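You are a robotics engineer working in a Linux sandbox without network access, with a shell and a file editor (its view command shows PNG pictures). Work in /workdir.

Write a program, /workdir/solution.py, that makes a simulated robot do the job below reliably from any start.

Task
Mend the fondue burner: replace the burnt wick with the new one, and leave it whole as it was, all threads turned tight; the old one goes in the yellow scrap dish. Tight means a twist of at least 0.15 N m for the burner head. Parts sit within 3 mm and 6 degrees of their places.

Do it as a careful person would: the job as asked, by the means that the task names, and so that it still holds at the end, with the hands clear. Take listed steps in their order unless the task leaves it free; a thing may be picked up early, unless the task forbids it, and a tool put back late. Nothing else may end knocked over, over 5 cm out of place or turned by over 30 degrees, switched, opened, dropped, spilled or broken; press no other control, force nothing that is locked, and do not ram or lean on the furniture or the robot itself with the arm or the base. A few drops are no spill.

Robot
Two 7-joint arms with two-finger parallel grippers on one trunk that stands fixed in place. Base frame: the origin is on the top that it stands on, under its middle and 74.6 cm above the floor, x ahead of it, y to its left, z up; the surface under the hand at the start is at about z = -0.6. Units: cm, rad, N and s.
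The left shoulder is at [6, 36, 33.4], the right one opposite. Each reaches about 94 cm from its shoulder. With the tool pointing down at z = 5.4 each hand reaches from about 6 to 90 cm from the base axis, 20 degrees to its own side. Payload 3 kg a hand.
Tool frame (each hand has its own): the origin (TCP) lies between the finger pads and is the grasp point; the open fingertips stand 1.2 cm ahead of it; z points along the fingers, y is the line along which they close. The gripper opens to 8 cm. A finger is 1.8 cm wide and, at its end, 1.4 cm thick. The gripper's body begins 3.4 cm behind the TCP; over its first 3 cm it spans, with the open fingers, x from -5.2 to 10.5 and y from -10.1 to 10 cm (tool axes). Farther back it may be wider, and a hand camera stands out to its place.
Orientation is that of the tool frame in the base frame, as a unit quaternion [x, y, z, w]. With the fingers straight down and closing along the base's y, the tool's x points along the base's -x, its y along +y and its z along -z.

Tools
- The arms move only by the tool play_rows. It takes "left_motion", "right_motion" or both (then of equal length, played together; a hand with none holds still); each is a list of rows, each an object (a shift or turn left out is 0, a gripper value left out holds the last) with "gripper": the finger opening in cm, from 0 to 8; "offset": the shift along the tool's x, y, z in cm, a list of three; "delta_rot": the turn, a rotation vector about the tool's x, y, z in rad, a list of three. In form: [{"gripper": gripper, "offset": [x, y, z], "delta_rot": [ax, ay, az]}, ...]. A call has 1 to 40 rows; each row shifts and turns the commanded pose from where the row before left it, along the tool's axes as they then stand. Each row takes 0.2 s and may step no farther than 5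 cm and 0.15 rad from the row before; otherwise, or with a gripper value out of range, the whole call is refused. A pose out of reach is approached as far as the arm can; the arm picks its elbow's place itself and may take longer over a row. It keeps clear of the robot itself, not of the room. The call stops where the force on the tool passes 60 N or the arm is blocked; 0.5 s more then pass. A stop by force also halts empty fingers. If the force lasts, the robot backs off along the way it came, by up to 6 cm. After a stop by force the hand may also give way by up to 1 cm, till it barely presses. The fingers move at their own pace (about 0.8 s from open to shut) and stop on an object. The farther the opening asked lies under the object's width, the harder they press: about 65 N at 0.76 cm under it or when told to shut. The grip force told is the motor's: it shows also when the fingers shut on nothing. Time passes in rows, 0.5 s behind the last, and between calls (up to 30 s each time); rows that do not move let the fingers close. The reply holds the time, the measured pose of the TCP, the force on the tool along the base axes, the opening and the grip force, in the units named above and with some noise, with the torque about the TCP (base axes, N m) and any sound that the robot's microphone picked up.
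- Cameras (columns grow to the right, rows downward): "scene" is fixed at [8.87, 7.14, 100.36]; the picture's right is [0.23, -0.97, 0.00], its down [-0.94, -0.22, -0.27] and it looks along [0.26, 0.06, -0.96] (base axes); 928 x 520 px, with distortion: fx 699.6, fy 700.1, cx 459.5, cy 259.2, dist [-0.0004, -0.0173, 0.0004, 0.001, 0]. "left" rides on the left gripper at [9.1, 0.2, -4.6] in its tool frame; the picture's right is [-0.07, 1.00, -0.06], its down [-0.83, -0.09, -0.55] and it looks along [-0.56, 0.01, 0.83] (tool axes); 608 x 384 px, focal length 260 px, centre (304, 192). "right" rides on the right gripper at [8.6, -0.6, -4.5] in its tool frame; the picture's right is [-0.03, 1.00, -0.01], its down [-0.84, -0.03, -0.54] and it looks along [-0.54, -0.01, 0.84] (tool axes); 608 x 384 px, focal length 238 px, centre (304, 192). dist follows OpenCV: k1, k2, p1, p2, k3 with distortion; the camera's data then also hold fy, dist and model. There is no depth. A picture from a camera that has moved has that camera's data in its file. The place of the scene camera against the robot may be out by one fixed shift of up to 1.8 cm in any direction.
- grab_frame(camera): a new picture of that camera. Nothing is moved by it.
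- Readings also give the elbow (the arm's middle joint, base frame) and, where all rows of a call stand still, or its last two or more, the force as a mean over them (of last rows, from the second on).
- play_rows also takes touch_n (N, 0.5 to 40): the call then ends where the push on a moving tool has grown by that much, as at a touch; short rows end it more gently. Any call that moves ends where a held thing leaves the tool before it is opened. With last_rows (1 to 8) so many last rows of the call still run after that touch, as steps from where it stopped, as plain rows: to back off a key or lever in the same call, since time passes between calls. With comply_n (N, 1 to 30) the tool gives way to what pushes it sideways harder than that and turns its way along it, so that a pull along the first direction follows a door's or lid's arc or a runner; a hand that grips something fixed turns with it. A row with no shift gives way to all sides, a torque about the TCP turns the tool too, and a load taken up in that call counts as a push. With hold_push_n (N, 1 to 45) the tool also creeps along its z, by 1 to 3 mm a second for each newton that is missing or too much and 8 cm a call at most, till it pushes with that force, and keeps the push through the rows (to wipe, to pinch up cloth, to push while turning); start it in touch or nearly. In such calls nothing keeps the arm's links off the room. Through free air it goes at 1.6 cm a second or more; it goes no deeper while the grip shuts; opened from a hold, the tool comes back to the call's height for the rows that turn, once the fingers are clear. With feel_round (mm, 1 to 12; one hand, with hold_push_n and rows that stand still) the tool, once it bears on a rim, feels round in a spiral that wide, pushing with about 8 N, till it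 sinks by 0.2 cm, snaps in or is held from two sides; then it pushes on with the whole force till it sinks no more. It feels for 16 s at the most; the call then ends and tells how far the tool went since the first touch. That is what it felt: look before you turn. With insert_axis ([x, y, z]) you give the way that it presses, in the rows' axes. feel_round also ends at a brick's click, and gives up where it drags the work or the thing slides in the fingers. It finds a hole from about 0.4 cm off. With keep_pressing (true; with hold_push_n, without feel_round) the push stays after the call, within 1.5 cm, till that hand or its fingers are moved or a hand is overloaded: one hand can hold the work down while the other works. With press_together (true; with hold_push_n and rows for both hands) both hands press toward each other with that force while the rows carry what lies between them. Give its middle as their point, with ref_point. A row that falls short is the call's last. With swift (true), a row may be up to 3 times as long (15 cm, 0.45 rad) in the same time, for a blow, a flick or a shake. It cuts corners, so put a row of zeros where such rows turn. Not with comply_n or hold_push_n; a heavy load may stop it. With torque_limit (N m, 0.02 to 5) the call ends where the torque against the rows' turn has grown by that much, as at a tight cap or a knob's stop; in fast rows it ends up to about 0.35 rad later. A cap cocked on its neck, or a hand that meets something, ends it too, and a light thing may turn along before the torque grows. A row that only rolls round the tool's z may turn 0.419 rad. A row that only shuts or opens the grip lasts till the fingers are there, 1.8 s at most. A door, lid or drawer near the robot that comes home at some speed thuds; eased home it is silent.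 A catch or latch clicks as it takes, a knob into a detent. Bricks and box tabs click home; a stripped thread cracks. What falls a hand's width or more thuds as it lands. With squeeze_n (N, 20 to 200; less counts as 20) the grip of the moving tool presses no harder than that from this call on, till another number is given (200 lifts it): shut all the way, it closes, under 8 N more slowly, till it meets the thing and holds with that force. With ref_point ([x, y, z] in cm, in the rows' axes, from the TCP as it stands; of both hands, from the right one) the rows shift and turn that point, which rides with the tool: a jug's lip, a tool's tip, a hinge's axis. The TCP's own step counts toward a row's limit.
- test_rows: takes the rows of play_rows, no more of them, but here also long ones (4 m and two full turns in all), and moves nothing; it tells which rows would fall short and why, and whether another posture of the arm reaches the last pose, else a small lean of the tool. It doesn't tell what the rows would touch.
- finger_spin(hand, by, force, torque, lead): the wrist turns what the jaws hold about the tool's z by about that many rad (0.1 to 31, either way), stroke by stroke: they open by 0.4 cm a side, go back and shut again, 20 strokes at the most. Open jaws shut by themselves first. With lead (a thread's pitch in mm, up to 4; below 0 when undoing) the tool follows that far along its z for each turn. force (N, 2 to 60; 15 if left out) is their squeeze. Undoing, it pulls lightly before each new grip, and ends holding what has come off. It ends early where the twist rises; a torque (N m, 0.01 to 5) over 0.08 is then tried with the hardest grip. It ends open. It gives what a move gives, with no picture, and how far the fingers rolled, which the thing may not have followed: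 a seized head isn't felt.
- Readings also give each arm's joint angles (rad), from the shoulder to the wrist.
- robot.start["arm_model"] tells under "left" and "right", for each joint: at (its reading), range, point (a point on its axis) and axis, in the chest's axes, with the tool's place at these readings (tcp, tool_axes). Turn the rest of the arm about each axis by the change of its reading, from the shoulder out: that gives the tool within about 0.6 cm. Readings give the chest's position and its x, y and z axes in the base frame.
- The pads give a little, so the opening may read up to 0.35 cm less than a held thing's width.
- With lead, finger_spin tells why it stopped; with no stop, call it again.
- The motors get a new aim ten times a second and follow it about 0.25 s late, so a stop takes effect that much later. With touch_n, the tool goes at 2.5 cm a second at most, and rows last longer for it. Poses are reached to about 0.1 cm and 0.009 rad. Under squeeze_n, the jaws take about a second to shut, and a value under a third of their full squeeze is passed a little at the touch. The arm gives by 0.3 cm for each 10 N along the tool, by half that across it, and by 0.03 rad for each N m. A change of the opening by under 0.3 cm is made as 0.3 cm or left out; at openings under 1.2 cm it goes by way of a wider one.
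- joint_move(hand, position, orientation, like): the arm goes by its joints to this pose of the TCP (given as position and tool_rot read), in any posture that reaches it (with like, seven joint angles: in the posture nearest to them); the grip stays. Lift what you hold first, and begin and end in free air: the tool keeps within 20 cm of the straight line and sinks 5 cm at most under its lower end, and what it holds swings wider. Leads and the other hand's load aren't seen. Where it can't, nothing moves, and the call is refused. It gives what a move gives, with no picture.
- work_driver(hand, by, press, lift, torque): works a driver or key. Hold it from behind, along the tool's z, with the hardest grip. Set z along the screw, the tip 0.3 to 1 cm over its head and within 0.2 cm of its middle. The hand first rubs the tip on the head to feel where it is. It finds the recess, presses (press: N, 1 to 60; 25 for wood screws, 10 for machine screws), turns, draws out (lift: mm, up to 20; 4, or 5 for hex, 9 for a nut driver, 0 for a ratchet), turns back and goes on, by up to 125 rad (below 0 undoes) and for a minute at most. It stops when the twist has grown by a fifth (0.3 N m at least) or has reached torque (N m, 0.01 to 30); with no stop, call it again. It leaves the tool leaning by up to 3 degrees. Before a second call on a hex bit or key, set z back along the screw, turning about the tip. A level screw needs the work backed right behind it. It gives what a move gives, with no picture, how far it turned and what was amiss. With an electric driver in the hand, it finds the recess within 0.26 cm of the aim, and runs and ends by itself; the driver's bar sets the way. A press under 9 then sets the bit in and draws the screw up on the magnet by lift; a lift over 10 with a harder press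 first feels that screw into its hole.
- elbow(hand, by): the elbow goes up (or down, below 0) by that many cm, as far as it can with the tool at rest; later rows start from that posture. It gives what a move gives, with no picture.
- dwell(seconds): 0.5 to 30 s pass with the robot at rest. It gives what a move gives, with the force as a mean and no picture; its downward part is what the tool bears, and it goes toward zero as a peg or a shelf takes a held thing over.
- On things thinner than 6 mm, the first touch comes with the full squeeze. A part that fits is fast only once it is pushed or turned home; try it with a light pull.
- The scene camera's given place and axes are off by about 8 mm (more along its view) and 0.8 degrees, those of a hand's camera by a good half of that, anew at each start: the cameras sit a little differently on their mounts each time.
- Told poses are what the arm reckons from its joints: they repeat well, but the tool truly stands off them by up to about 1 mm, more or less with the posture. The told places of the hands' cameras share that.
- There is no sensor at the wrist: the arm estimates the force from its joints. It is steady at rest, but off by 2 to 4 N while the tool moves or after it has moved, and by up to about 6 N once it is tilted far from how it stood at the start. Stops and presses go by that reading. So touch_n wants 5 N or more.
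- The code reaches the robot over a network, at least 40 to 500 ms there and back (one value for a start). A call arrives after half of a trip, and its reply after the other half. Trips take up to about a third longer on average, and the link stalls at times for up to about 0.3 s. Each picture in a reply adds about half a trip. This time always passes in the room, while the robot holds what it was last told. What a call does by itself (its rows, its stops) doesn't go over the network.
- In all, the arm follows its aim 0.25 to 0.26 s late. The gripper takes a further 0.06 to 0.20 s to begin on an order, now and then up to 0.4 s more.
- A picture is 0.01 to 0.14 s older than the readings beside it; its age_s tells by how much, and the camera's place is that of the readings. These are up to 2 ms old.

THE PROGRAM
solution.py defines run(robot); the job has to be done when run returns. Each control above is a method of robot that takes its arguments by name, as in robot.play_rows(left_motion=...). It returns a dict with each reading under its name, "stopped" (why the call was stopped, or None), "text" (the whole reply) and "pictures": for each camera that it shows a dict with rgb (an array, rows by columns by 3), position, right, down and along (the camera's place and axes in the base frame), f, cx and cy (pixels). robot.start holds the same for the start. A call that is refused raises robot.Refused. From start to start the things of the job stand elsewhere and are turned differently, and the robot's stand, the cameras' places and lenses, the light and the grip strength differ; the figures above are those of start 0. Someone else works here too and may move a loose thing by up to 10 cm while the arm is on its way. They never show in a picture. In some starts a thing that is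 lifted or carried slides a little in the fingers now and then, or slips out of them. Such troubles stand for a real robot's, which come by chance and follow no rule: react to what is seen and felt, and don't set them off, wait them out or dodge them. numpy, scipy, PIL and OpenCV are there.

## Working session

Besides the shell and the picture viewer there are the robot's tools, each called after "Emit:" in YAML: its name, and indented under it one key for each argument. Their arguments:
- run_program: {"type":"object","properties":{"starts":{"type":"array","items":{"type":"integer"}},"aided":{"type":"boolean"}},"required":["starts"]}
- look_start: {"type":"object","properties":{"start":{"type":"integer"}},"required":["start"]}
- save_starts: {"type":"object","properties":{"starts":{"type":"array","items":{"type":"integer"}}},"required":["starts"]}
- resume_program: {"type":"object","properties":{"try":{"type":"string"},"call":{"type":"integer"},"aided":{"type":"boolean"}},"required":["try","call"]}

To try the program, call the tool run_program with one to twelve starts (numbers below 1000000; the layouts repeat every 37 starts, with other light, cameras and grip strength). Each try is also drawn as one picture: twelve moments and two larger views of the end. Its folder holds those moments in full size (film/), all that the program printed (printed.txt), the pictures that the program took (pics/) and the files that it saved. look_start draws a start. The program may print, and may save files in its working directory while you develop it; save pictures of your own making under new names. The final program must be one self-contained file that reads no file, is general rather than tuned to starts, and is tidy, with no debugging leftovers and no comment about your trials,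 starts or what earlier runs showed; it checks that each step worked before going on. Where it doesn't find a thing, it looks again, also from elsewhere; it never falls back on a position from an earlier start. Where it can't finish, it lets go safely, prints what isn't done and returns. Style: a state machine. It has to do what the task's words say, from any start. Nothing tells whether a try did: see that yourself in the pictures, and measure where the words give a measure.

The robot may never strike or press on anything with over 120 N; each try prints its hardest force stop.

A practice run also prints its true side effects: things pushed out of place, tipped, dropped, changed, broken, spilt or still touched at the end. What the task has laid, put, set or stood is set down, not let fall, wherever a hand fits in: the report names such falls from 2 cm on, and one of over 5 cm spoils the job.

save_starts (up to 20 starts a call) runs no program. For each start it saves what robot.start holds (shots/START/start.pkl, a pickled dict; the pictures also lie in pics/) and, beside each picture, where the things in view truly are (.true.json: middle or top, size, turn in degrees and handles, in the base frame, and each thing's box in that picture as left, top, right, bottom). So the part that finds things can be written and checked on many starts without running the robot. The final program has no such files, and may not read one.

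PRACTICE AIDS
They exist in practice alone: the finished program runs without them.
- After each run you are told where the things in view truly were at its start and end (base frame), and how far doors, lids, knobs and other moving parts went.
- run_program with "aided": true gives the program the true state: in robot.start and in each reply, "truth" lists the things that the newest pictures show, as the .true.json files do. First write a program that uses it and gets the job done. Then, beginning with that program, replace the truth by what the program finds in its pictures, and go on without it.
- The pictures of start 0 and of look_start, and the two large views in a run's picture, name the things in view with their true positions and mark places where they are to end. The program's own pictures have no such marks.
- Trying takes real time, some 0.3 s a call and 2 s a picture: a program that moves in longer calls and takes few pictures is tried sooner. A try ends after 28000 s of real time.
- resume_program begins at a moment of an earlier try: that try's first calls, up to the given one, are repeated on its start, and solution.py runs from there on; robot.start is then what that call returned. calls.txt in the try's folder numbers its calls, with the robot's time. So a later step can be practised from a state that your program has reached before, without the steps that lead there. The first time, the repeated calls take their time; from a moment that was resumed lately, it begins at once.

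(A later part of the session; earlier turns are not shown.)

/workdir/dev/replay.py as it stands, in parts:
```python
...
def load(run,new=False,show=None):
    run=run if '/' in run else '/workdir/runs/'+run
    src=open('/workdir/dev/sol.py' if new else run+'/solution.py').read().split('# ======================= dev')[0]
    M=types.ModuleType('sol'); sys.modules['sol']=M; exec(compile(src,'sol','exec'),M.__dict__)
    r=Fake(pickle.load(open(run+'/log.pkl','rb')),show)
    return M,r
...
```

```bash
cd /workdir && cat src/e_arm.py src/f_handling.py
```

```text
# ---------------------------------------------------------------- the arms

OVERHEAD = 44.0
ROWS_PER_CALL = 40
ARM_GIVE = 0.027  # cm for each newton along the tool

# Steps per row of 0.2 s.
BRISK, STEADY, GENTLE, CREEP = 3.5, 1.8, 0.4, 0.1


def pointing_down(yaw, lean=0.0):
    """Tool axes with the camera facing along yaw. A positive lean tips the hand away from its camera."""
    return turn(yaw * UP) @ np.diag([-1.0, 1.0, -1.0]) @ turn([0, lean, 0])


class Arm:
    """One arm, with what it holds. It keeps the held thing's place in `things` up to date."""

    def __init__(self, robot, side, things):
        self.robot, self.side, self.things = robot, side, things
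        self.outward = 1 if side == "left" else -1
        self.shoulder = np.add(robot.start["chest position"], robot.start["arm_model"][side]["point"][0])
        self.camera_error = np.zeros(7)
        self.calibrated = False
        self.held = None
        self.held_pose = None  # in the tool frame
        self.held_width = 0.0
        self.read(robot.start)

    def read(self, reply):
        def reading(name):
            return np.asarray(reply[f"{self.side}_{name}"], float)

        self.pose = pose(reading("position"), Rotation.from_quat(reading("tool_rot")).as_matrix())
        self.aim = self.pose
        self.width, self.joints = float(reading("width")), reading("joint angles")
        self.push, self.twist = (-reading(name) @ self.pose[:3, 2] for name in ("ft_force", "wrist_torque"))
        self.stopped = reply["stopped"] or ""
        if self.held:
            self.hold(self.held, self.held_pose)
            if self.width < self.held_width - 0.6 or "left the tool" in self.stopped:
                lost, self.held = self.held, None
                raise Mishap(f"the {lost} slipped out of the fingers")

    def hold(self, name, held_pose):
        self.held, self.held_pose = name, held_pose
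        self.things[name] = self.things[name]._replace(pose=self.pose @ held_pose)

    def ease(self, points):
        """How far inside the ring in which the tool can point down a place lies."""
        radius = flat_distance(points, self.shoulder)
        return np.minimum(radius - 34, 75 - radius)

    def easy_yaw(self, point):
        """The yaw that leaves the wrist in the middle of its range."""
        return bearing(point - self.shoulder) - 0.8 * self.outward

    def wind_up(self, tool):
        return wrap(bearing(tool[:3, 1]) - np.pi / 2 - self.easy_yaw(tool[:3, 3]))

    def way(self, goals, step, twist=0.14):
        """Poses from the present aim through the goals, swinging round the shoulder and keeping the wrist in range."""
        poses = [self.aim]
        for end in goals:
            start = poses[-1]
            near, far = start[:3, 3] - self.shoulder, end[:3, 3] - self.shoulder
            sweep = wrap(bearing(far) - bearing(near))
            spin = sweep + self.wind_up(end) - self.wind_up(start)
            lean = rotvec_of(start[:3, :3].T @ turn(-spin * UP) @ end[:3, :3])
            stretch = turn(-sweep * UP) @ far - near
            length = np.hypot(np.linalg.norm(stretch), sweep * np.linalg.norm([near[:2], far[:2]], axis=1).max())
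            count = int(max(length / step, (abs(spin) + np.linalg.norm(lean)) / twist)) + 1
            poses += [pose(self.shoulder + turn(share * sweep * UP) @ (near + share * stretch),
                           turn(share * spin * UP) @ start[:3, :3] @ turn(share * lean))
                      for share in np.arange(1, count + 1) / count]
        return poses[1:]

    def rows_to(self, poses):
        steps = [inverse(before) @ after for before, after in zip([self.aim, *poses], poses)]
        return [{"offset": step[:3, 3].tolist(), "delta_rot": rotvec_of(step[:3, :3]).tolist()} for step in steps]

    def can_reach(self, *goals):
        rows = self.rows_to(self.way(goals, step=15, twist=0.6))
        return "fall short" not in self.robot.test_rows(**{f"{self.side}_motion": rows})["text"]

    def play(self, rows, aim=None, **options):
        """Play rows that should end at the aim. The aim is kept, drawn a little toward the reading, unless missed."""
        self.read(self.robot.play_rows(**{f"{self.side}_motion": rows}, **options))
        if aim is not None and not self.stopped and self.is_at(aim):
            error = inverse(aim) @ self.pose
            self.aim = aim @ pose(0.2 * error[:3, 3], turn(0.2 * rotvec_of(error[:3, :3])))

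    def is_at(self, goal):
        distance, angle = apart(goal, self.pose)
        return distance < 0.3 and angle < 0.03

    def follow(self, poses, **options):
        for first in range(0, len(poses), ROWS_PER_CALL):
            stretch = poses[first:first + ROWS_PER_CALL]
            self.play(self.rows_to(stretch), stretch[-1], **options)
            if self.stopped or not self.is_at(stretch[-1]):
                break

    def move(self, *goals, step=STEADY):
        """Go through free air."""
        self.follow(self.way(goals, step) + [goals[-1]])
        if not self.stopped and not self.is_at(goals[-1]) and apart(goals[-1], self.pose)[0] < 2:
            self.follow(self.way(goals[-1:], step) + [goals[-1]])
        if self.stopped or apart(goals[-1], self.pose)[0] > 0.6:
            raise Mishap(f"the {self.side} hand did not get to where it was sent: {self.stopped or 'out of reach'}")

    def feel_to(self, goal, slow_for=1.2):
        """Go toward a pose till the tool bears on something. Tells whether it did."""
        distance = apart(goal, self.aim)[0]
        early = shifted(goal, (self.aim[:3, 3] - goal[:3, 3]) * min(1, slow_for / max(distance, 0.01)))
        for end, step, touch in ((early, GENTLE, 8), (goal, CREEP, 6)):
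            self.follow(self.way([end], step), touch_n=touch)
        return bool(self.stopped)

    def press(self, rows, push, **options):
        """Play rows while pushing along the tool, then ease off. Tells how they ended, and the twist at their end."""
        self.play(rows, hold_push_n=push, **options)
        outcome = self.stopped, self.twist
        self.aim = backed_off(self.pose, -ARM_GIVE * max(self.push - 2, 0))
        self.play(self.rows_to(self.way([self.pose], GENTLE)))
        return outcome

    def spin(self, **how):
        self.read(self.robot.finger_spin(hand=self.side, **how))

    def open(self, width):
        self.held = None
        if abs(width - self.width) > 0.3:
            self.play([{"gripper": float(min(width, 8))}, {}], self.aim)

    def shut(self, squeeze):
        self.play([{"gripper": 0}, {}], self.aim, squeeze_n=squeeze)
        self.held_width = self.width

    def raise_elbow(self):
        if abs(self.joints[2]) > 0.8:
            self.read(self.robot.elbow(hand=self.side, by=20))

    def overhead(self, point):
        return pose((point[0], point[1], OVERHEAD), pointing_down(self.easy_yaw(point)))

    def fly_to(self, point):
        """Go up, above all that stands on the table, and across."""
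        self.move(at_height(self.aim, OVERHEAD), self.overhead(point), step=BRISK)

    def withdraw(self):
        self.fly_to(self.shoulder + 38 * heading(0.55 * self.outward))

    def look(self):
        picture = self.robot.grab_frame(camera=self.side)["pictures"][self.side]
        return View(picture, self.camera_error, [Body(fingers(self.width), self.pose)])


# ---------------------------------------------------------------- handling

LOOK_FROM, HOVER, ABOVE_SEAT = 14.0, 4.0, 3.2
YAWS = np.arange(0, 2 * np.pi, np.pi / 18)

# From where a hand's camera is calibrated on the burner: turn of the wrist, lean, and distance of the TCP.
CALIBRATION_VIEWS = ((0.0, 0.3, 25), (1.4, 0.3, 19), (0.8, 0.0, 12), (-0.5, 0.3, 12), (-1.4, 0.0, 18))


class Handler:
    """Looks for things, picks them up and puts them down, with one arm at work and the other out of the way."""

    def __init__(self, robot):
        self.robot = robot
        self.place = Workplace()
        self.arms = [Arm(robot, side, self.place.things) for side in ("left", "right")]
        self.arm = None

    # ---- choosing an arm

    def use(self, arm):
        if arm is not self.arm:
            if self.arm:
                self.arm.withdraw()
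            self.arm = arm
            arm.fly_to(self.place.things[STAND].position)
        arm.raise_elbow()
        if not arm.calibrated:
            self.calibrate()

    def use_arm_for(self, *points):
        self.use(max(self.arms, key=lambda arm: min(arm.ease(points).min(), 3) + 2 * (arm is self.arm)))

    def calibrate(self):
        """Find the camera's error, and the burner's place and size, from several pictures of the burner."""
        arm, place = self.arm, self.place
        first = not any(each.calibrated for each in self.arms)
        middle, views = place.body(STAND).middle, []
        for wind_up, lean, distance in CALIBRATION_VIEWS:
            arm.move(backed_off(pose(middle, pointing_down(arm.easy_yaw(middle) + wind_up, lean)), distance), step=BRISK)
            views.append(self.look())
        spread = spreads((1, 1, 0.8 if first else 0.1), (0, 0, 0.1), size=0.04 * first,
                         camera=(0.5, 0.5, 0.5, 0.012, 0.012, 0.012, 0.004))
        for guess in place.sightings(STAND, views[0], middle, 2 * TILE)[:3]:
            match = fit(views, guess, [], spread, ((24, 11), *FROM_AFAR, FROM_AFAR[-1]))
            if match.score > FITS_WELL:
                break
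        else:
            raise Mishap("the pictures of the burner do not agree")
        place.things[STAND], arm.camera_error, arm.calibrated = match.body, match.camera_error, True
        if first:
            for view in views:
                view.camera = view.camera.corrected(match.camera_error)
            place.measure_board(views)

    # ---- planning

    def gaps(self, tool, jaws, obstacles):
        """How far the hand's body and the fingers stay from the things round them and from the ground."""
        obstacles = obstacles[flat_distance(obstacles, tool[:3, 3]) < 25]
        bodies = Body(PALM, tool), Body(jaws, tool)
        lowest = [points[points[:, 2] < points[:, 2].min() + 1.5] for points in (body.points for body in bodies)]
        return [min(body.gap_to(obstacles), np.min(points[:, 2] - self.place.level(points)))
                for body, points in zip(bodies, lowest)]

    def choose(self, options, opening, but=None):
        """Of (cost, tool pose) pairs, the best pose that is clear of all things but one and within reach."""
        arm, jaws, obstacles = self.arm, fingers(opening), self.place.obstacles(but)
        tools, costs = [], []
        for cost, tool in options:
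            if abs(arm.wind_up(tool)) < 2.4:
                palm_gap, finger_gap = self.gaps(tool, jaws, obstacles)
                if palm_gap > 0.4 and finger_gap > -0.1:
                    tools.append(tool)
                    costs.append(cost + 0.1 * arm.wind_up(tool) ** 2 + 0.1 * apart(tool, arm.aim)[1]
                                 - 0.3 * min(palm_gap, 3) - 0.5 * min(finger_gap, 1))
        costs = np.array(costs)
        for _ in range(min(len(tools), 60)):
            best = costs.argmin()
            if arm.can_reach(backed_off(tools[best], 2 * HOVER), backed_off(tools[best], -0.5)):
                return tools[best]
            costs += [0.4 * (apart(tool, tools[best])[1] < 0.4) for tool in tools]
            costs[best] = np.inf
        raise Mishap(f"there is no room for the {arm.side} hand there")

    def plan_grasp(self, name):
        kind, body = KINDS[name], self.place.body(name)
        if kind.period:
            grasps = [(0, pose(apply(body.matrix @ frame, kind.grip), (body.pose @ frame)[:3, :3] @ pointing_down(0)))
                      for frame in all_round(3)]
            return self.choose(grasps, kind.opening, name)
        axis = body.pose[:3, 2] * (-1 if kind.two_way and body.pose[2, 2] < 0 else 1)
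        tipped, grasps = turn(swing(UP, axis)), []
        grip = body.middle + (kind.grip[2] - kind.shape.height / 2) * body.scale * axis
        for yaw, lean in product(YAWS + bearing(self.place.things[STAND].pose[:3, 0]), 0.15 * np.arange(-4, 5)):
            grasps.append((3 * abs(lean), pose(grip, tipped @ pointing_down(yaw, lean))))
        return self.choose(grasps, kind.opening, name)

    def upright_at(self, spot, yaw, share=1.0):
        """The tool pose that stands the held thing on a spot, righted by the given share."""
        arm = self.arm
        axes = pointing_down(yaw) @ turn(share * swing(arm.held_pose[:3, 2], -UP))
        body = self.place.things[arm.held]._replace(pose=pose(axes=axes) @ arm.held_pose)
        return body.resting_at(spot).pose @ inverse(arm.held_pose)

    def plan_seating(self):
        name = self.arm.held
        seat = self.place.seated(name)
        if KINDS[name].period:
            tools = [seat.pose @ frame @ inverse(self.arm.held_pose) for frame in all_round(3)]
        else:
            tools = [self.upright_at(seat.position, yaw) for yaw in YAWS + bearing(seat.pose[:3, 0])]
        return self.choose([(0, tool) for tool in tools], self.arm.width + 1, name)

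    def travel(self, goal):
        """Go to a pose, rising as far as it takes to pass over the burner and all else with what is held."""
        arm, stand = self.arm, self.place.things[STAND]
        lid = Tube(Colour.STEEL, PLATE.radius, *[KINDS[STAND].shape.height] * 2).surface()
        obstacles = np.vstack([self.place.obstacles(arm.held), apply(stand.matrix, lid)])
        moving = [Body(PALM, np.eye(4)), Body(fingers(arm.width), np.eye(4))]
        moving += [self.place.things[arm.held]._replace(pose=arm.held_pose)] if arm.held else []

        def safe_height(tool):
            near = obstacles[flat_distance(obstacles, tool[:3, 3]) < 18]
            for z in np.arange(near[:, 2].max(initial=0) + 8, tool[2, 3] - 1, -1.0):
                if min(body.moved(at_height(tool, max(z, tool[2, 3]))).gap_to(near) for body in moving) < 1.0:
                    return z + 1
            return tool[2, 3]

        way = [arm.aim, *arm.way([goal], 2.5)]
        heights = ndimage.maximum_filter1d([safe_height(tool) for tool in way], 3)
        heights = np.minimum(np.maximum.accumulate(heights), np.maximum.accumulate(heights[::-1])[::-1])
        arm.move(*map(at_height, way, heights), goal, step=2.6)

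    # ---- looking

    def look(self):
        view = self.arm.look()
        view.balance(self.place.board_points())
        return view

    def scene_view(self):
        view = View(self.robot.grab_frame(camera="scene")["pictures"]["scene"])
        if self.place.board is not None:
            view.balance(self.place.board_points())
        return view

    def look_at(self, point, distance=LOOK_FROM):
        options = [(2 * lean, backed_off(pose(point, pointing_down(yaw, lean)), distance))
                   for yaw, lean in product(YAWS[::2], (0, 0.25, 0.5))]
        self.travel(self.choose(options, self.arm.width))
        return self.look()

    def wide_views(self):
        """Pictures that take in much: the scene camera's, then the hand's from high over the board."""
        yield self.scene_view()
        for along in (0, 0.6, -0.6):
            point = apply(self.place.board, (-4, along * self.place.board_half[1], 0))
            self.use_arm_for(point)
            yield self.look_at(point, 30)

    def places_to_try(self, name):
        """Where to look for a thing: where it was last, then wherever the wide pictures show its like."""
        place, tried = self.place, []
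        if name in place.things:
            yield place.things[name]
        for view in self.wide_views():
            count = len(tried)
            for body in place.sightings(name, view, place.board[:3, 3], 45, tumbled=False):
                new = all(flat_distance(body.position, point) > 6 for point in tried)
                before_leaflet = apply(inverse(place.board), body.position)[0] < place.board_half[0] + 3
                if new and before_leaflet and len(tried) < count + 2:
                    tried.append(body.position)
                    yield body

    def find(self, name):
        """Bring a hand over a thing and see how it lies. Gives the picture."""
        place = self.place
        for guess in self.places_to_try(name):
            place.things[name] = guess
            for _ in range(3):
                top = place.ground(place.things[name].middle, name) + KINDS[name].shape.height * UP
                self.use_arm_for(top, place.things[STAND].position)
                view = self.look_at(top, 10 if name == STAND else LOOK_FROM)
                if not place.spot(name, view):
                    break
                if flat_distance(place.things[name].middle, top) < 4:
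                    return view
        raise Mishap(f"the {name} is nowhere to be seen")

    def check_hold(self, view):
        """See how the held thing sits in the fingers now."""
        arm = self.arm
        body, others = self.place.things[arm.held], self.place.all_but(arm.held)
        roll = 0.02 if KINDS[arm.held].period else 0
        kept = fit([view], body, others, spreads((0.03, 0.03, 0.03), (0.005, 0.005, roll)), FROM_NEAR, arm.pose)
        slid = fit([view], body, others, spreads((0.4, 0.05, 0.4), (0.02, 0.2, roll)), FROM_AFAR, arm.pose)
        best = slid if slid.score > kept.score + 0.05 else kept
        arm.hold(arm.held, inverse(arm.pose) @ best.body.pose)

    # ---- picking up and putting down

    def grasp(self, name):
        """Shut the fingers on a thing, after a look from above and one from close by."""
        kind, place = KINDS[name], self.place
        subject = STAND if name in place.mounted else name
        from_above = self.find(subject)
        arm = self.arm
        arm.open(kind.opening)
        self.travel(backed_off(self.plan_grasp(name), HOVER))
        if not place.confirm(subject, [from_above, self.look()]):
            raise Mishap(f"the {subject} is no longer where it was")
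        tool = self.plan_grasp(name)
        arm.move(backed_off(tool, HOVER - 1))
        touched = arm.feel_to(backed_off(tool, -0.5 if name == HEAD else 0))
        if touched and apart(arm.pose, tool)[0] > 0.45:
            raise Mishap(f"the fingers met something before they were round the {name}")
        if touched:
            arm.move(backed_off(arm.aim, 0.08))
        arm.shut(kind.squeeze)
        if abs(arm.width - kind.width * place.things[STAND].scale) > 0.35:
            raise Mishap(f"the fingers did not get hold of the {name}")

    def take(self, name):
        """Note that the grasped thing now goes with the hand, in the middle between the fingers."""
        self.place.unmount(name)
        body = self.place.things[name].moved(inverse(self.arm.pose))
        self.arm.hold(name, shifted(body.pose, (0, -body.middle[1], 0)))

    def lift(self):
        arm = self.arm
        arm.follow(arm.way([shifted(arm.aim, ABOVE_SEAT * UP)], GENTLE))
        if arm.stopped or arm.push < -8:
            arm.feel_to(shifted(arm.aim, -ABOVE_SEAT * UP))
            name, arm.held = arm.held, None
            raise Mishap(f"the {name} does not come free")

    def pick_up(self, name):
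        if self.arm.held != name:
            self.grasp(name)
            self.take(name)
            self.lift()

    def let_go(self):
        arm = self.arm
        arm.open(arm.width + 1.0)
        arm.move(backed_off(arm.aim, HOVER), step=2 * GENTLE)

    def set_down(self, spots):
        """Stand the held thing on the handiest of some spots."""
        arm = self.arm

        def plan():
            return self.choose([(0.3 * rank, self.upright_at(spot, yaw))
                                for (rank, spot), yaw in product(enumerate(spots), YAWS[::2])], arm.width + 1, arm.held)

        self.travel(shifted(plan(), ABOVE_SEAT * UP))
        self.check_hold(self.look())
        tool = plan()
        arm.move(shifted(tool, ABOVE_SEAT * UP))
        touched = arm.feel_to(shifted(tool, -0.8 * UP), slow_for=1.6)
        if not touched or arm.pose[2, 3] > tool[2, 3] + 1.0:
            raise Mishap(f"the {arm.held} did not come down on the spot")
        self.let_go()

    def put_aside(self):
        spots = self.place.free_spots(self.arm.held)
        self.set_down(spots[self.arm.ease(spots) > 0][:36:12])

    def put_in_dish(self):
        place = self.place
        for _ in range(3):
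            floor = place.things[DISH].position + DISH_FLOOR * UP
            self.travel(self.choose([(0, self.upright_at(floor + 8 * UP, yaw)) for yaw in YAWS[::2]],
                                    self.arm.width, self.arm.held))
            if place.spot(DISH, self.look()) and flat_distance(floor, place.things[DISH].position) < 4:
                return self.set_down([place.things[DISH].position + DISH_FLOOR * UP])
        raise Mishap("the dish is no longer where it was")

    def lower_onto_seat(self, short_by=0.0):
        """Bring the held part over the burner, line it up by sight, and lower it till it bears."""
        arm, place, name = self.arm, self.place, self.arm.held
        over_pins = max(KINDS[STAND].shape.height + 2 - KINDS[name].seat, ABOVE_SEAT)
        self.travel(shifted(self.plan_seating(), over_pins * UP))
        for height, then in ((over_pins, ABOVE_SEAT), (ABOVE_SEAT, ABOVE_SEAT - 0.4)):
            view = self.look()
            self.check_hold(view)
            if not place.spot(STAND, view):
                raise Mishap("the burner is no longer where it was")
            tool = self.plan_seating()
            arm.move(shifted(tool, height * UP), shifted(tool, then * UP))

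        def too_high():
            return place.things[name].position[2] > place.seated(name).position[2] + short_by + 0.25

        arm.feel_to(shifted(tool, -0.5 * UP), slow_for=2.4)
        if too_high():
            arm.press([{}] * 3, 10, feel_round=3)
        if too_high():
            raise Mishap(f"the {name} does not go down onto its seat")

    def is_seated(self, name):
        """Look at a part from close by and from higher up, and tell whether it sits where it belongs."""
        arm, place = self.arm, self.place
        views = [self.look()]
        arm.move(backed_off(arm.aim, 7))
        views.append(self.look())
        place.things[name] = place.seated(name)
        if not (place.confirm(STAND, views) and place.confirm(name, views)):
            return False
        body = place.things[name]
        return np.linalg.norm(body.middle - place.seated(name).middle) < 0.28 and tilt_of(body.pose) < 0.09
```

```bash
cd /workdir && cat src/g_machine.py dev/tail.py dev/ed.py dev/replay.py dev/zoom.py; ls runs | tail -20
```

```text
# ---------------------------------------------------------------- the job

class State(Enum):
    SURVEY = "find the burner, the dish and the new wick"
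    REMOVE_SUPPORT = "lift off the pot support"
    REMOVE_SNUFFER = "lift off the snuffer"
    LOOSEN_HEAD = "loosen the burner head"
    REMOVE_HEAD = "unscrew the burner head"
    SCRAP_WICK = "put the burnt wick in the scrap dish"
    FIT_WICK = "put the new wick in"
    FIT_HEAD = "screw the burner head on"
    TIGHTEN_HEAD = "tighten the burner head"
    FIT_SNUFFER = "put the snuffer back"
    FIT_SUPPORT = "put the pot support back"
    CLEAR_HANDS = "take the hands away"
    DONE = "done"


TRIES_PER_STATE = 6
HOLD_DOWN = 30  # the push that keeps the loose stand from turning with the head
TIGHTENING_TWIST = 0.35  # N m; well over the 0.15 asked for, since the reading is rough


def roll(angle, rows):
    return [{"delta_rot": [0, 0, angle / rows]}] * rows


class Job:
    """The state machine. Each state's method does one step, checks it and names the next state."""

    def __init__(self, robot):
        self.hands = Handler(robot)
        self.place = self.hands.place

    def run(self):
        state, failures = State.SURVEY, Counter()
        while state is not State.DONE:
            try:
                state = getattr(self, state.name.lower())()
            except (Mishap, self.hands.robot.Refused) as trouble:
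                print(f"Trying to {state.value}: {trouble}.")
                failures[state] += 1
                if failures[state] == TRIES_PER_STATE:
                    return self.give_up(state)
                self.safely(self.back_away)
        print("The new wick is in, the burner is whole with its head tight, and the burnt wick is in the dish.")

    def safely(self, action):
        try:
            action()
        except (Mishap, self.hands.robot.Refused) as trouble:
            print(f"While getting clear: {trouble}.")

    def back_away(self):
        arm = self.hands.arm
        if arm and arm.pose[2, 3] < 20:
            if not arm.held and 0.5 < arm.width < arm.held_width + 0.5:
                arm.open(arm.width + 1.0)
            arm.move(shifted(arm.aim, HOVER * UP), step=2 * GENTLE)

    def give_up(self, state):
        hands = self.hands
        self.safely(self.back_away)
        if hands.arm and hands.arm.held:
            self.safely(hands.put_aside)
        if hands.arm:
            self.safely(hands.arm.withdraw)
        steps = list(State)
        print("Not done: " + "; ".join(step.value for step in steps[steps.index(state):-1]) + ".")

    def survey(self):
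        hands, place = self.hands, self.place
        hands.arm = None
        for arm in hands.arms:
            arm.withdraw()
        view = hands.scene_view()
        if not place.find_burner(view):
            raise Mishap("the burner is nowhere to be seen")
        for name in (DISH, NEW_WICK):
            place.things.pop(name, None)
            place.things[name] = next(hands.places_to_try(name))
        room = place.free_spots(SUPPORT)
        burner = place.things[STAND].position
        hands.use(max(hands.arms, key=lambda arm: (arm.ease(burner) > 0, np.sum(arm.ease(room) > 0))))
        return State.REMOVE_SUPPORT

    def remove_support(self):
        self.hands.pick_up(SUPPORT)
        self.hands.put_aside()
        return State.REMOVE_SNUFFER

    def remove_snuffer(self):
        self.hands.pick_up(SNUFFER)
        self.hands.put_aside()
        return State.LOOSEN_HEAD

    def loosen_head(self):
        self.hands.grasp(HEAD)
        self.hands.arm.press([{}] * 6 + roll(-0.8, 12), HOLD_DOWN)
        self.hands.let_go()
        return State.REMOVE_HEAD

    def remove_head(self):
        hands = self.hands
        if HEAD in self.place.mounted:
            hands.grasp(HEAD)
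            hands.arm.spin(by=-25, force=40, lead=-THREAD_PITCH_MM, torque=1.0)
            if "come off" not in hands.arm.stopped:
                raise Mishap("the burner head has not come off its thread")
            hands.take(HEAD)
            hands.arm.hold(HEAD, at_height(hands.arm.held_pose, KINDS[HEAD].grip[2] * self.place.things[HEAD].scale))
            hands.lift()
        hands.pick_up(HEAD)
        hands.put_aside()
        return State.SCRAP_WICK

    def scrap_wick(self):
        hands, place = self.hands, self.place
        if not hands.arm.held:
            hands.find(DISH)
        hands.pick_up(OLD_WICK)
        hands.put_in_dish()
        hands.find(OLD_WICK)
        if not place.in_dish(OLD_WICK):
            raise Mishap("the burnt wick is not in the dish")
        return State.FIT_WICK

    def fit(self, name):
        hands = self.hands
        hands.pick_up(name)
        if tilt_of(-hands.arm.held_pose) > 0.2:
            hands.put_aside()
            hands.pick_up(name)
        hands.lower_onto_seat()
        hands.let_go()
        if not hands.is_seated(name):
            raise Mishap(f"the {name} does not sit right")
        self.place.mount(name)

    def fit_wick(self):
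        self.fit(NEW_WICK)
        return State.FIT_HEAD

    def fit_head(self):
        hands = self.hands
        hands.pick_up(HEAD)
        hands.lower_onto_seat(short_by=THREAD_LENGTH)
        hands.arm.held = None
        hands.arm.spin(by=20, force=40, lead=THREAD_PITCH_MM, torque=0.08)
        hands.let_go()
        if not hands.is_seated(HEAD):
            raise Mishap("the burner head has not run down its thread")
        self.place.mount(HEAD)
        return State.TIGHTEN_HEAD

    def tighten_head(self):
        hands = self.hands
        hands.grasp(HEAD)
        arm = hands.arm
        for _ in range(4):
            slack = arm.twist
            stopped, twist = arm.press([{}] * 6 + roll(0.5, 34), HOLD_DOWN, torque_limit=TIGHTENING_TWIST)
            print("twist", slack, twist, stopped)
            if "torque" in stopped:
                hands.let_go()
                return State.FIT_SNUFFER
        raise Mishap("the burner head is not tight yet")

    def fit_snuffer(self):
        self.fit(SNUFFER)
        return State.FIT_SUPPORT

    def fit_support(self):
        self.fit(SUPPORT)
        return State.CLEAR_HANDS

    def clear_hands(self):
        self.hands.arm.withdraw()
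        return State.DONE


def run(robot):
    Job(robot).run()


# ======================= development wrapper (never part of the final file)
import pickle as _pk, time as _tm, traceback as _tb, sys as _sys
_real_run = run
class _Log:
    def __init__(s, robot):
        s._r = robot; s.start = robot.start; s.Refused = robot.Refused; s.log = [('start', {}, robot.start)]
    def __getattr__(s, name):
        def call(**k):
            try: rep = getattr(s._r, name)(**k)
            except s._r.Refused as e:
                s.log.append((name, k, str(e))); raise
            s.log.append((name, k, rep)); return rep
        return call
def run(robot):
    r = _Log(robot); t0 = _tm.process_time()
    try: _real_run(r)
    except Exception: print(_tb.format_exc()[-900:])
    finally:
        print('calls', len(r.log), 'cpu', round(_tm.process_time() - t0))
        _pk.dump(r.log, open('log.pkl', 'wb'))
def sub(f,a,b):
    import glob
    f=glob.glob('/workdir/src/'+f+'*')[0] if len(f)==1 else f
    s=open(f).read(); assert s.count(a)==1,(f,a,s.count(a)); open(f,'w').write(s.replace(a,b))
"""replay.py RUN [-c] [-new] [-m] : replays a try's log through its own program (or the new one)"""
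import sys,pickle,types,inspect,numpy as np,cv2,copy,os
np.set_printoptions(suppress=True,precision=2,linewidth=200)
NAMES={'snuffer':'snuffer'}
class End(BaseException): pass
class Fake:
    class Refused(Exception): pass
    def __init__(s,log,show):
        s.log=log; s.i=0; s.start=log[0][2]; s.truth={}; s.fresh={}; s.show=show; s.note(s.start)
    def note(s,rep):
        if rep.get('truth') is not None and rep.get('pictures'):
            s.fresh={t['name']:t for t in rep['truth']}; s.truth.update(s.fresh)
    def __getattr__(s,name):
        def call(**k):
            s.i+=1
            if s.i>=len(s.log): raise End('log ends')
            n,kk,rep=s.log[s.i]
            if n!=name: raise End(f'diverged at {s.i}: {name} for {n}')
            if isinstance(rep,str): print(s.i,name,'REFUSED',rep[:150]); raise s.Refused(rep)
            s.note(rep)
            if s.show and s.show[0]<=s.i<=s.show[1]:
                who='<'.join(f.function for f in inspect.stack(0)[1:7] if f.function not in('play','follow','run','<module>','main'))
                h=kk.get('hand') or ('left' if 'left_motion' in kk else 'right')
                if name=='grab_frame': print(s.i,'grab',kk['camera'],who)
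                elif name=='test_rows':
                    if 'short' in rep['text']: print(s.i,'test',h,rep['text'][:170].replace('\n',' '))
                else:
                    extra=[l for l in rep['text'].split('\n') if not l.startswith(('left_','right_','chest','t:','stopped','left joints allow','right joints allow'))]
                    print(s.i,'t%.0f'%rep['t'],h[0],who[:38],rep[h+'_position'],'F',rep[h+'_ft_force'],'Tz',rep[h+'_wrist_torque'][2],'w',rep[h+'_width'],'j3,7',rep[h+'_joint angles'][2],rep[h+'_joint angles'][6],(rep['stopped'] or '').replace('stopped in ','').replace('the force on the tool changed by as much as was asked; the commanded pose now lies on the row','TOUCH#').split('#')[0][:150],str(extra)[:200] if extra else '')
            return rep
        return call
def true_middle(M,th):
    c=np.array(th['centre'],float)
    if th['name']=='pot support' and th['tilt']<10: c-=1.1*M.heading(np.radians(th['yaw']+90))
    return c
def err(M,r,name,body):
    th=r.fresh.get(name) or r.truth.get(name) or (r.truth.get('burner head') if name=='burner stand' else None)
    if not th: return '?'
    s='err %s tilt %.0f/%.0f'%(body.middle-true_middle(M,th),np.degrees(M.tilt_of(body.pose)),th['tilt'])
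    p=M.KINDS[name].period
    if p: s+=' yaw %.1f'%np.degrees(M.wrap(M.bearing(body.pose[:3,0])-np.radians(th['yaw']+90),p))
    return s+('' if name in r.fresh else ' (old)')
def overlay(M,view,body,others,z=2):
    im=cv2.resize((view.rgb[...,::-1]*255).astype(np.uint8),None,fx=z,fy=z,interpolation=cv2.INTER_CUBIC)
    P,u,n,c=M.outline(view,view.camera,body,others)[:4]
    if len(u):
        o,s=M.edges_across(view,u,n,c,4); ok=(s*np.exp(-0.5*(o/0.8)**2)).sum(1)>0.2
        for a,k in zip(u,ok): cv2.circle(im,(int(round((a[0]+.5)*z-.5)),int(round((a[1]+.5)*z-.5))),1,(255,255,0) if k else (255,0,255),-1)
    return im
def load(run,new=False,show=None):
    run=run if '/' in run else '/workdir/runs/'+run
    src=open('/workdir/dev/sol.py' if new else run+'/solution.py').read().split('# ======================= dev')[0]
    M=types.ModuleType('sol'); sys.modules['sol']=M; exec(compile(src,'sol','exec'),M.__dict__)
    r=Fake(pickle.load(open(run+'/log.pkl','rb')),show)
    return M,r
def main():
    a=sys.argv[2:]
    opt=lambda k,d=None:[int(x) for x in a[a.index(k)+1].split(',')] if k in a else d
    M,r=load(sys.argv[1],'-new' in a,opt('-c')); rng=opt('-m',[0,-1]); pics=opt('-p',[]); ims=[]
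    on=lambda:rng[0]<=r.i<=rng[1]
    M.print=lambda *x:print('   >>>',r.i,*x)
    om=M.Workplace.match
    def match(s,name,views,body,*x,**k):
        merit,b=om(s,name,views,body,*x,**k)
        if on():
            sc=M.fit(views,b,s.all_but(name),M.spreads((1e-3,)*3,(0,0,0)),M.FROM_AFAR[-1:]).score
            print('  ',r.i,'match',name,len(views),'merit %.2f edge %.2f like'%(merit,sc),np.array([M.likeness(v,b,s.all_but(name))[0] for v in views]),err(M,r,name,b))
        if r.i in pics: ims.append(overlay(M,views[-1],b,s.all_but(name)))
        return merit,b
    M.Workplace.match=match
    oh=M.Handler.check_hold
    def hold(s,view,*x,**k):
        n=s.arm.held; before=s.place.things[n]; out=oh(s,view,*x,**k); b=s.place.things[n]
        if on(): print('  ',r.i,'hold',n,'edge %.2f'%M.fit([view],b,s.place.all_but(n),M.spreads((1e-3,)*3,(0,0,0)),M.FROM_AFAR[-1:]).score,'was',err(M,r,n,before),'now',err(M,r,n,b))
        if r.i in pics: ims.append(overlay(M,view,b,s.place.all_but(n)))
        return out
    M.Handler.check_hold=hold
    oc=M.Handler.calibrate
    def cal(s):
        oc(s)
        if on(): print('  ',r.i,'calib',s.arm.side,s.arm.camera_error*[1,1,1,100,100,100,100],'scale %.3f'%s.place.things[M.STAND].scale,err(M,r,M.STAND,s.place.things[M.STAND]),'z %.2f'%s.place.board[2,3],'half',s.place.board_half)
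    M.Handler.calibrate=cal
    try: M.run(r)
    except End as e: print(e)
    if ims:
        ims=ims[:6]
        while len(ims)%2 and len(ims)>1: ims.append(ims[0]*0)
        cv2.imwrite('/workdir/pics/m.png',np.vstack([np.hstack(ims[i:i+2]) for i in range(0,len(ims),2)]))
if __name__=='__main__': main()
"""zoom.py name run:call ... : crops with the model at the kept pose"""
import sys; sys.path.insert(0,'/workdir/dev')
from replay import *
def grab(run,call,name):
    M,r=load(run); M.print=lambda *x:0; out={}
    ol=M.Handler.look
    def look(s):
        v=ol(s)
        if r.i==call: out.update(v=v,b=s.place.body(name),o=s.place.all_but(name),M=M); raise End()
        return v
    M.Handler.look=look
    try: M.run(r)
    except End: pass
    return out
ims=[]
for a in sys.argv[1:]:
    run,call,name=a.split(':'); g=grab(run,int(call),name); M=g['M']; z=4
    c=(g['v'].camera.project(g['b'].middle)*z).astype(int)
    for im in (cv2.resize((g['v'].rgb[...,::-1]*255).astype(np.uint8),None,fx=z,fy=z,interpolation=cv2.INTER_CUBIC),overlay(M,g['v'],g['b'],g['o'],z))[1:]:
        ims.append(cv2.getRectSubPix(im,(640,640),(float(c[0]),float(c[1]))))
while len(ims)%3: ims.append(ims[0]*0)
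cv2.imwrite('/workdir/pics/m.png',np.vstack([np.hstack(ims[i:i+3]) for i in range(0,len(ims),3)]))
003_start0
004_start0
005_start0
006_start0
007_start0
008_start0
009_start17
010_start10
010_start17
010_start4
011_start0
012_start0
013_start0
013_start17
013_start20
```

```bash
cd /workdir && python dev/replay.py 013_start20 -m 0,1000 2>&1 | cut -c1-190 | head -90; cat shots/0/pics/*scene*.true.json | python -c "
import json,sys
d=json.load(sys.stdin)
for t in (d if isinstance(d,list) else d['things']): print(t)"
```

```text
   16 calib left [-0.07 -0.57 -0.18 -0.02  0.09 -0.24 -0.26] scale 1.010 err [-0.04 -0.03 -0.01] tilt 0/0 yaw 0.1 z 0.93 half [13.66 33.62]
   19 match burner stand 1 merit 1.43 edge 0.97 like [0.92] err [-0.05 -0.06 -0.  ] tilt 0/0 yaw 0.1
   23 match burner stand 2 merit 1.40 edge 0.94 like [0.92 0.88] err [-0.04 -0.04 -0.01] tilt 0/0 yaw 0.1
   32 hold pot support edge 0.99 was err [-0.01 -0.01 -0.07] tilt 0/0 yaw 0.2 now err [ 0.02  0.   -0.05] tilt 0/0 yaw 0.5
   41 match burner stand 1 merit 1.36 edge 0.96 like [0.81] err [-0.05 -0.03 -0.08] tilt 0/0 yaw 0.1
   45 match burner stand 2 merit 1.35 edge 0.92 like [0.82 0.87] err [-0.04 -0.04 -0.1 ] tilt 0/0 yaw 0.1
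   54 hold snuffer edge 0.83 was err [ 0.02 -0.04  0.01] tilt 0/0 now err [0.13 0.1  0.15] tilt 2/0
   63 match burner stand 1 merit 1.36 edge 0.94 like [0.84] err [-0.03 -0.03 -0.1 ] tilt 0/0 yaw 0.2
   67 match burner stand 2 merit 1.35 edge 0.90 like [0.83 0.9 ] err [-0.02 -0.03 -0.09] tilt 0/0 yaw 0.2
   81 match burner stand 1 merit 1.37 edge 0.95 like [0.85] err [-0.01  0.02 -0.09] tilt 0/0 yaw 0.1
   84 match burner stand 2 merit 1.34 edge 0.90 like [0.85 0.89] err [-0.01  0.02 -0.08] tilt 0/0 yaw 0.1
   95 hold burner head edge 0.76 was err [ 0.08 -0.02  0.13] tilt 0/0 now err [-0.18 -0.12 -0.37] tilt 5/0
   114 calib right [ 0.8   0.46 -0.4  -0.02 -0.47  0.41 -0.03] scale 1.010 err [-0.05  0.06 -0.09] tilt 0/0 yaw -0.5 z 0.93 half [13.66 33.62]
   117 match scrap dish 1 merit 1.11 edge 0.64 like [0.95] err [-0.09  0.14  0.17] tilt 0/0 yaw -1.9
   120 match burner stand 1 merit 1.36 edge 0.89 like [0.93] err [-0.07  0.07 -0.09] tilt 0/0 yaw -0.6
   124 match burner stand 2 merit 1.31 edge 0.85 like [0.92 0.91] err [-0.08  0.08 -0.09] tilt 0/0 yaw -0.7
   133 match scrap dish 1 merit 0.00 edge 0.56 like [0.9] err [0.02 0.21 0.15] tilt 0/0 yaw -0.3
   133 match scrap dish 1 merit 1.03 edge 0.56 like [0.9] err [0.02 0.21 0.12] tilt 0/0 yaw -0.4
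   133 match scrap dish 1 merit 0.00 edge 0.48 like [0.86] err [-0.05  0.14  0.12] tilt 0/0 yaw -3.5
   133 match scrap dish 1 merit 0.00 edge 0.50 like [0.78] err [-0.11  0.07  0.06] tilt 0/0 yaw 3.5
   133 match scrap dish 1 merit 0.00 edge 0.50 like [0.87] err [-0.03  0.18  0.1 ] tilt 0/0 yaw -3.8
   133 match scrap dish 1 merit 0.00 edge 0.37 like [0.57] err [-0.4  -0.22  0.03] tilt 0/0 yaw 12.3
   133 match scrap dish 1 merit 0.00 edge 0.24 like [0.] err [-14.27  -7.91  -1.27] tilt 0/0 yaw -13.9
   136 hold burnt wick edge 0.85 was err [ 0.    0.07 -0.1 ] tilt 0/0 now err [-0.14  0.38 -0.14] tilt 6/0
   145 match burnt wick 1 merit 1.44 edge 1.00 like [0.89] err [-0.02  0.06 -0.27] tilt 0/0
   148 match new wick 1 merit 1.27 edge 0.87 like [0.8] err [-0.05  0.16 -0.13] tilt 0/0
   152 match new wick 2 merit 1.06 edge 0.69 like [0.75 0.69] err [-0.11 -0.03  0.06] tilt 5/0
   161 hold new wick edge 0.49 was err [-0.06 -0.12  0.02] tilt 0/5 now err [-0.04 -0.11  0.03] tilt 0/5
   161 match burner stand 1 merit 1.31 edge 0.85 like [0.91] err [-0.05  0.09 -0.08] tilt 0/0 yaw -0.5
   164 hold new wick edge 0.50 was err [ 0.04 -0.01  0.06] tilt 0/5 now err [-0.05  0.12  0.11] tilt 3/5
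   164 match burner stand 1 merit 1.31 edge 0.86 like [0.9] err [-0.08  0.09 -0.06] tilt 0/0 yaw -0.4
   173 match burner stand 2 merit 1.32 edge 0.85 like [0.92 0.93] err [-0.06  0.09 -0.05] tilt 0/0 yaw -0.5
   173 match new wick 2 merit 0.00 edge 0.52 like [0.81 0.81] err [-0.08  0.13 -0.24] tilt 0/0
   >>> 173 Trying to put the new wick in: the new wick does not sit right.
   177 match new wick 1 merit 1.41 edge 0.96 like [0.88] err [-0.09  0.28 -0.56] tilt 0/0
   181 match new wick 2 merit 0.00 edge 0.51 like [0.84 0.81] err [-0.08  0.1  -0.21] tilt 0/0
   >>> 181 Trying to put the new wick in: the new wick is no longer where it was.
   185 match new wick 1 merit 1.38 edge 0.95 like [0.87] err [-0.06  0.21 -0.58] tilt 4/0
   188 match new wick 2 merit 1.02 edge 0.61 like [0.89 0.85] err [-0.05  0.07 -0.2 ] tilt 0/0
   197 hold new wick edge 0.53 was err [-0.04  0.11 -0.19] tilt 0/0 now err [-0.1   0.17 -0.01] tilt 7/0
   197 match burner stand 1 merit 1.31 edge 0.85 like [0.91] err [-0.06  0.07 -0.06] tilt 0/0 yaw -0.4
   >>> 197 Trying to put the new wick in: there is no room for the right hand there.
   >>> 198 Trying to put the new wick in: there is no room for the right hand there.
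   >>> 199 Trying to put the new wick in: there is no room for the right hand there.
   >>> 199 Trying to put the new wick in: there is no room for the right hand there.
   202 hold new wick edge 0.61 was err [-0.2   0.12  0.  ] tilt 0/7 now err [-0.18  0.13  0.01] tilt 0/7
   >>> 209 Not done: put the new wick in; screw the burner head on; tighten the burner head; put the snuffer back; put the pot support back; take the hands away.
{'name': 'new wick', 'centre': [28.9, 20.5, 2.0], 'size': [3.4, 3.4, 2.9], 'yaw': 20.0, 'tilt': 0, 'foot_top_z': [0.6, 3.4], 'box': [391, 293, 415, 320]}
{'name': 'snuffer', 'centre': [35.2, 0.4, 7.4], 'size': [3.4, 3.4, 2.7], 'yaw': -93.0, 'tilt': 0, 'foot_top_z': [6.0, 8.7], 'box': [540, 276, 562, 301]}
{'name': 'pot support', 'centre': [36.3, 0.3, 9.6], 'size': [13.7, 13.3, 1.2], 'yaw': -93.0, 'tilt': 0, 'foot_top_z': [9.1, 10.2], 'box': [499, 228, 600, 326]}
{'name': 'burner head', 'centre': [35.2, 0.4, 4.9], 'size': [5.0, 5.0, 3.7], 'yaw': -93.0, 'tilt': 0, 'foot_top_z': [3.1, 6.8], 'box': [531, 272, 569, 311]}
{'name': 'yellow scrap dish', 'top': [40.8, 22.6, 1.0], 'size': [8.4, 8.4], 'yaw': -110.0}
{'name': 'fondue burner leaflet', 'centre': [63.1, 10.8, 12.7], 'size': [42.0, 19.3, 26.5], 'yaw': -96.0, 'tilt': 0, 'foot_top_z': [-0.6, 25.9], 'box': [371, -5, 707, 212]}
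{'name': 'scrap dish', 'centre': [40.8, 22.6, 1.6], 'size': [9.5, 9.5, 2.1], 'yaw': 70.0, 'tilt': 0, 'foot_top_z': [0.6, 2.7], 'box': [367, 188, 451, 269]}
```

View /workdir/start0/pics/000_scene.png

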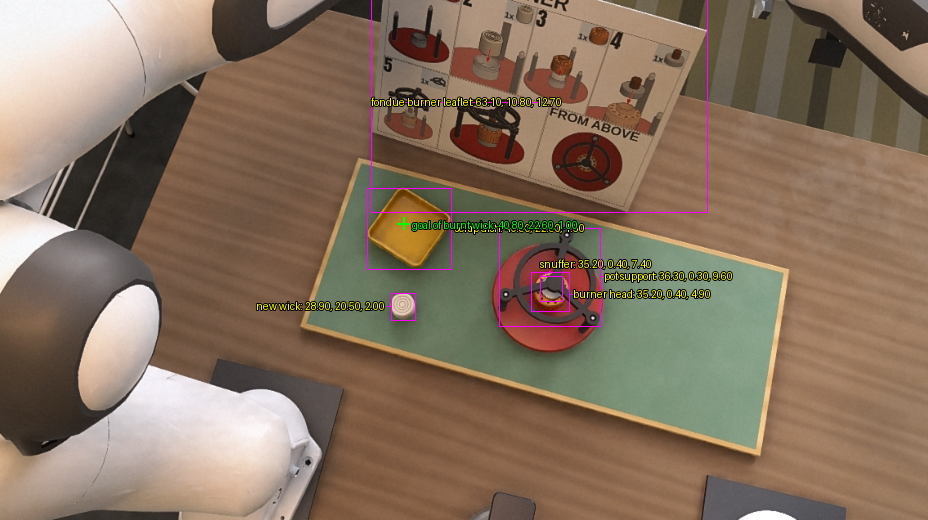

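```bash
cd /workdir && python dev/zoom.py "013_start20:54:snuffer" "013_start20:95:burner head" "013_start20:136:burnt wick" "013_start20:152:new wick" "013_start20:161:new wick" "013_start20:181:new wick"
```

```text
(no output)
```

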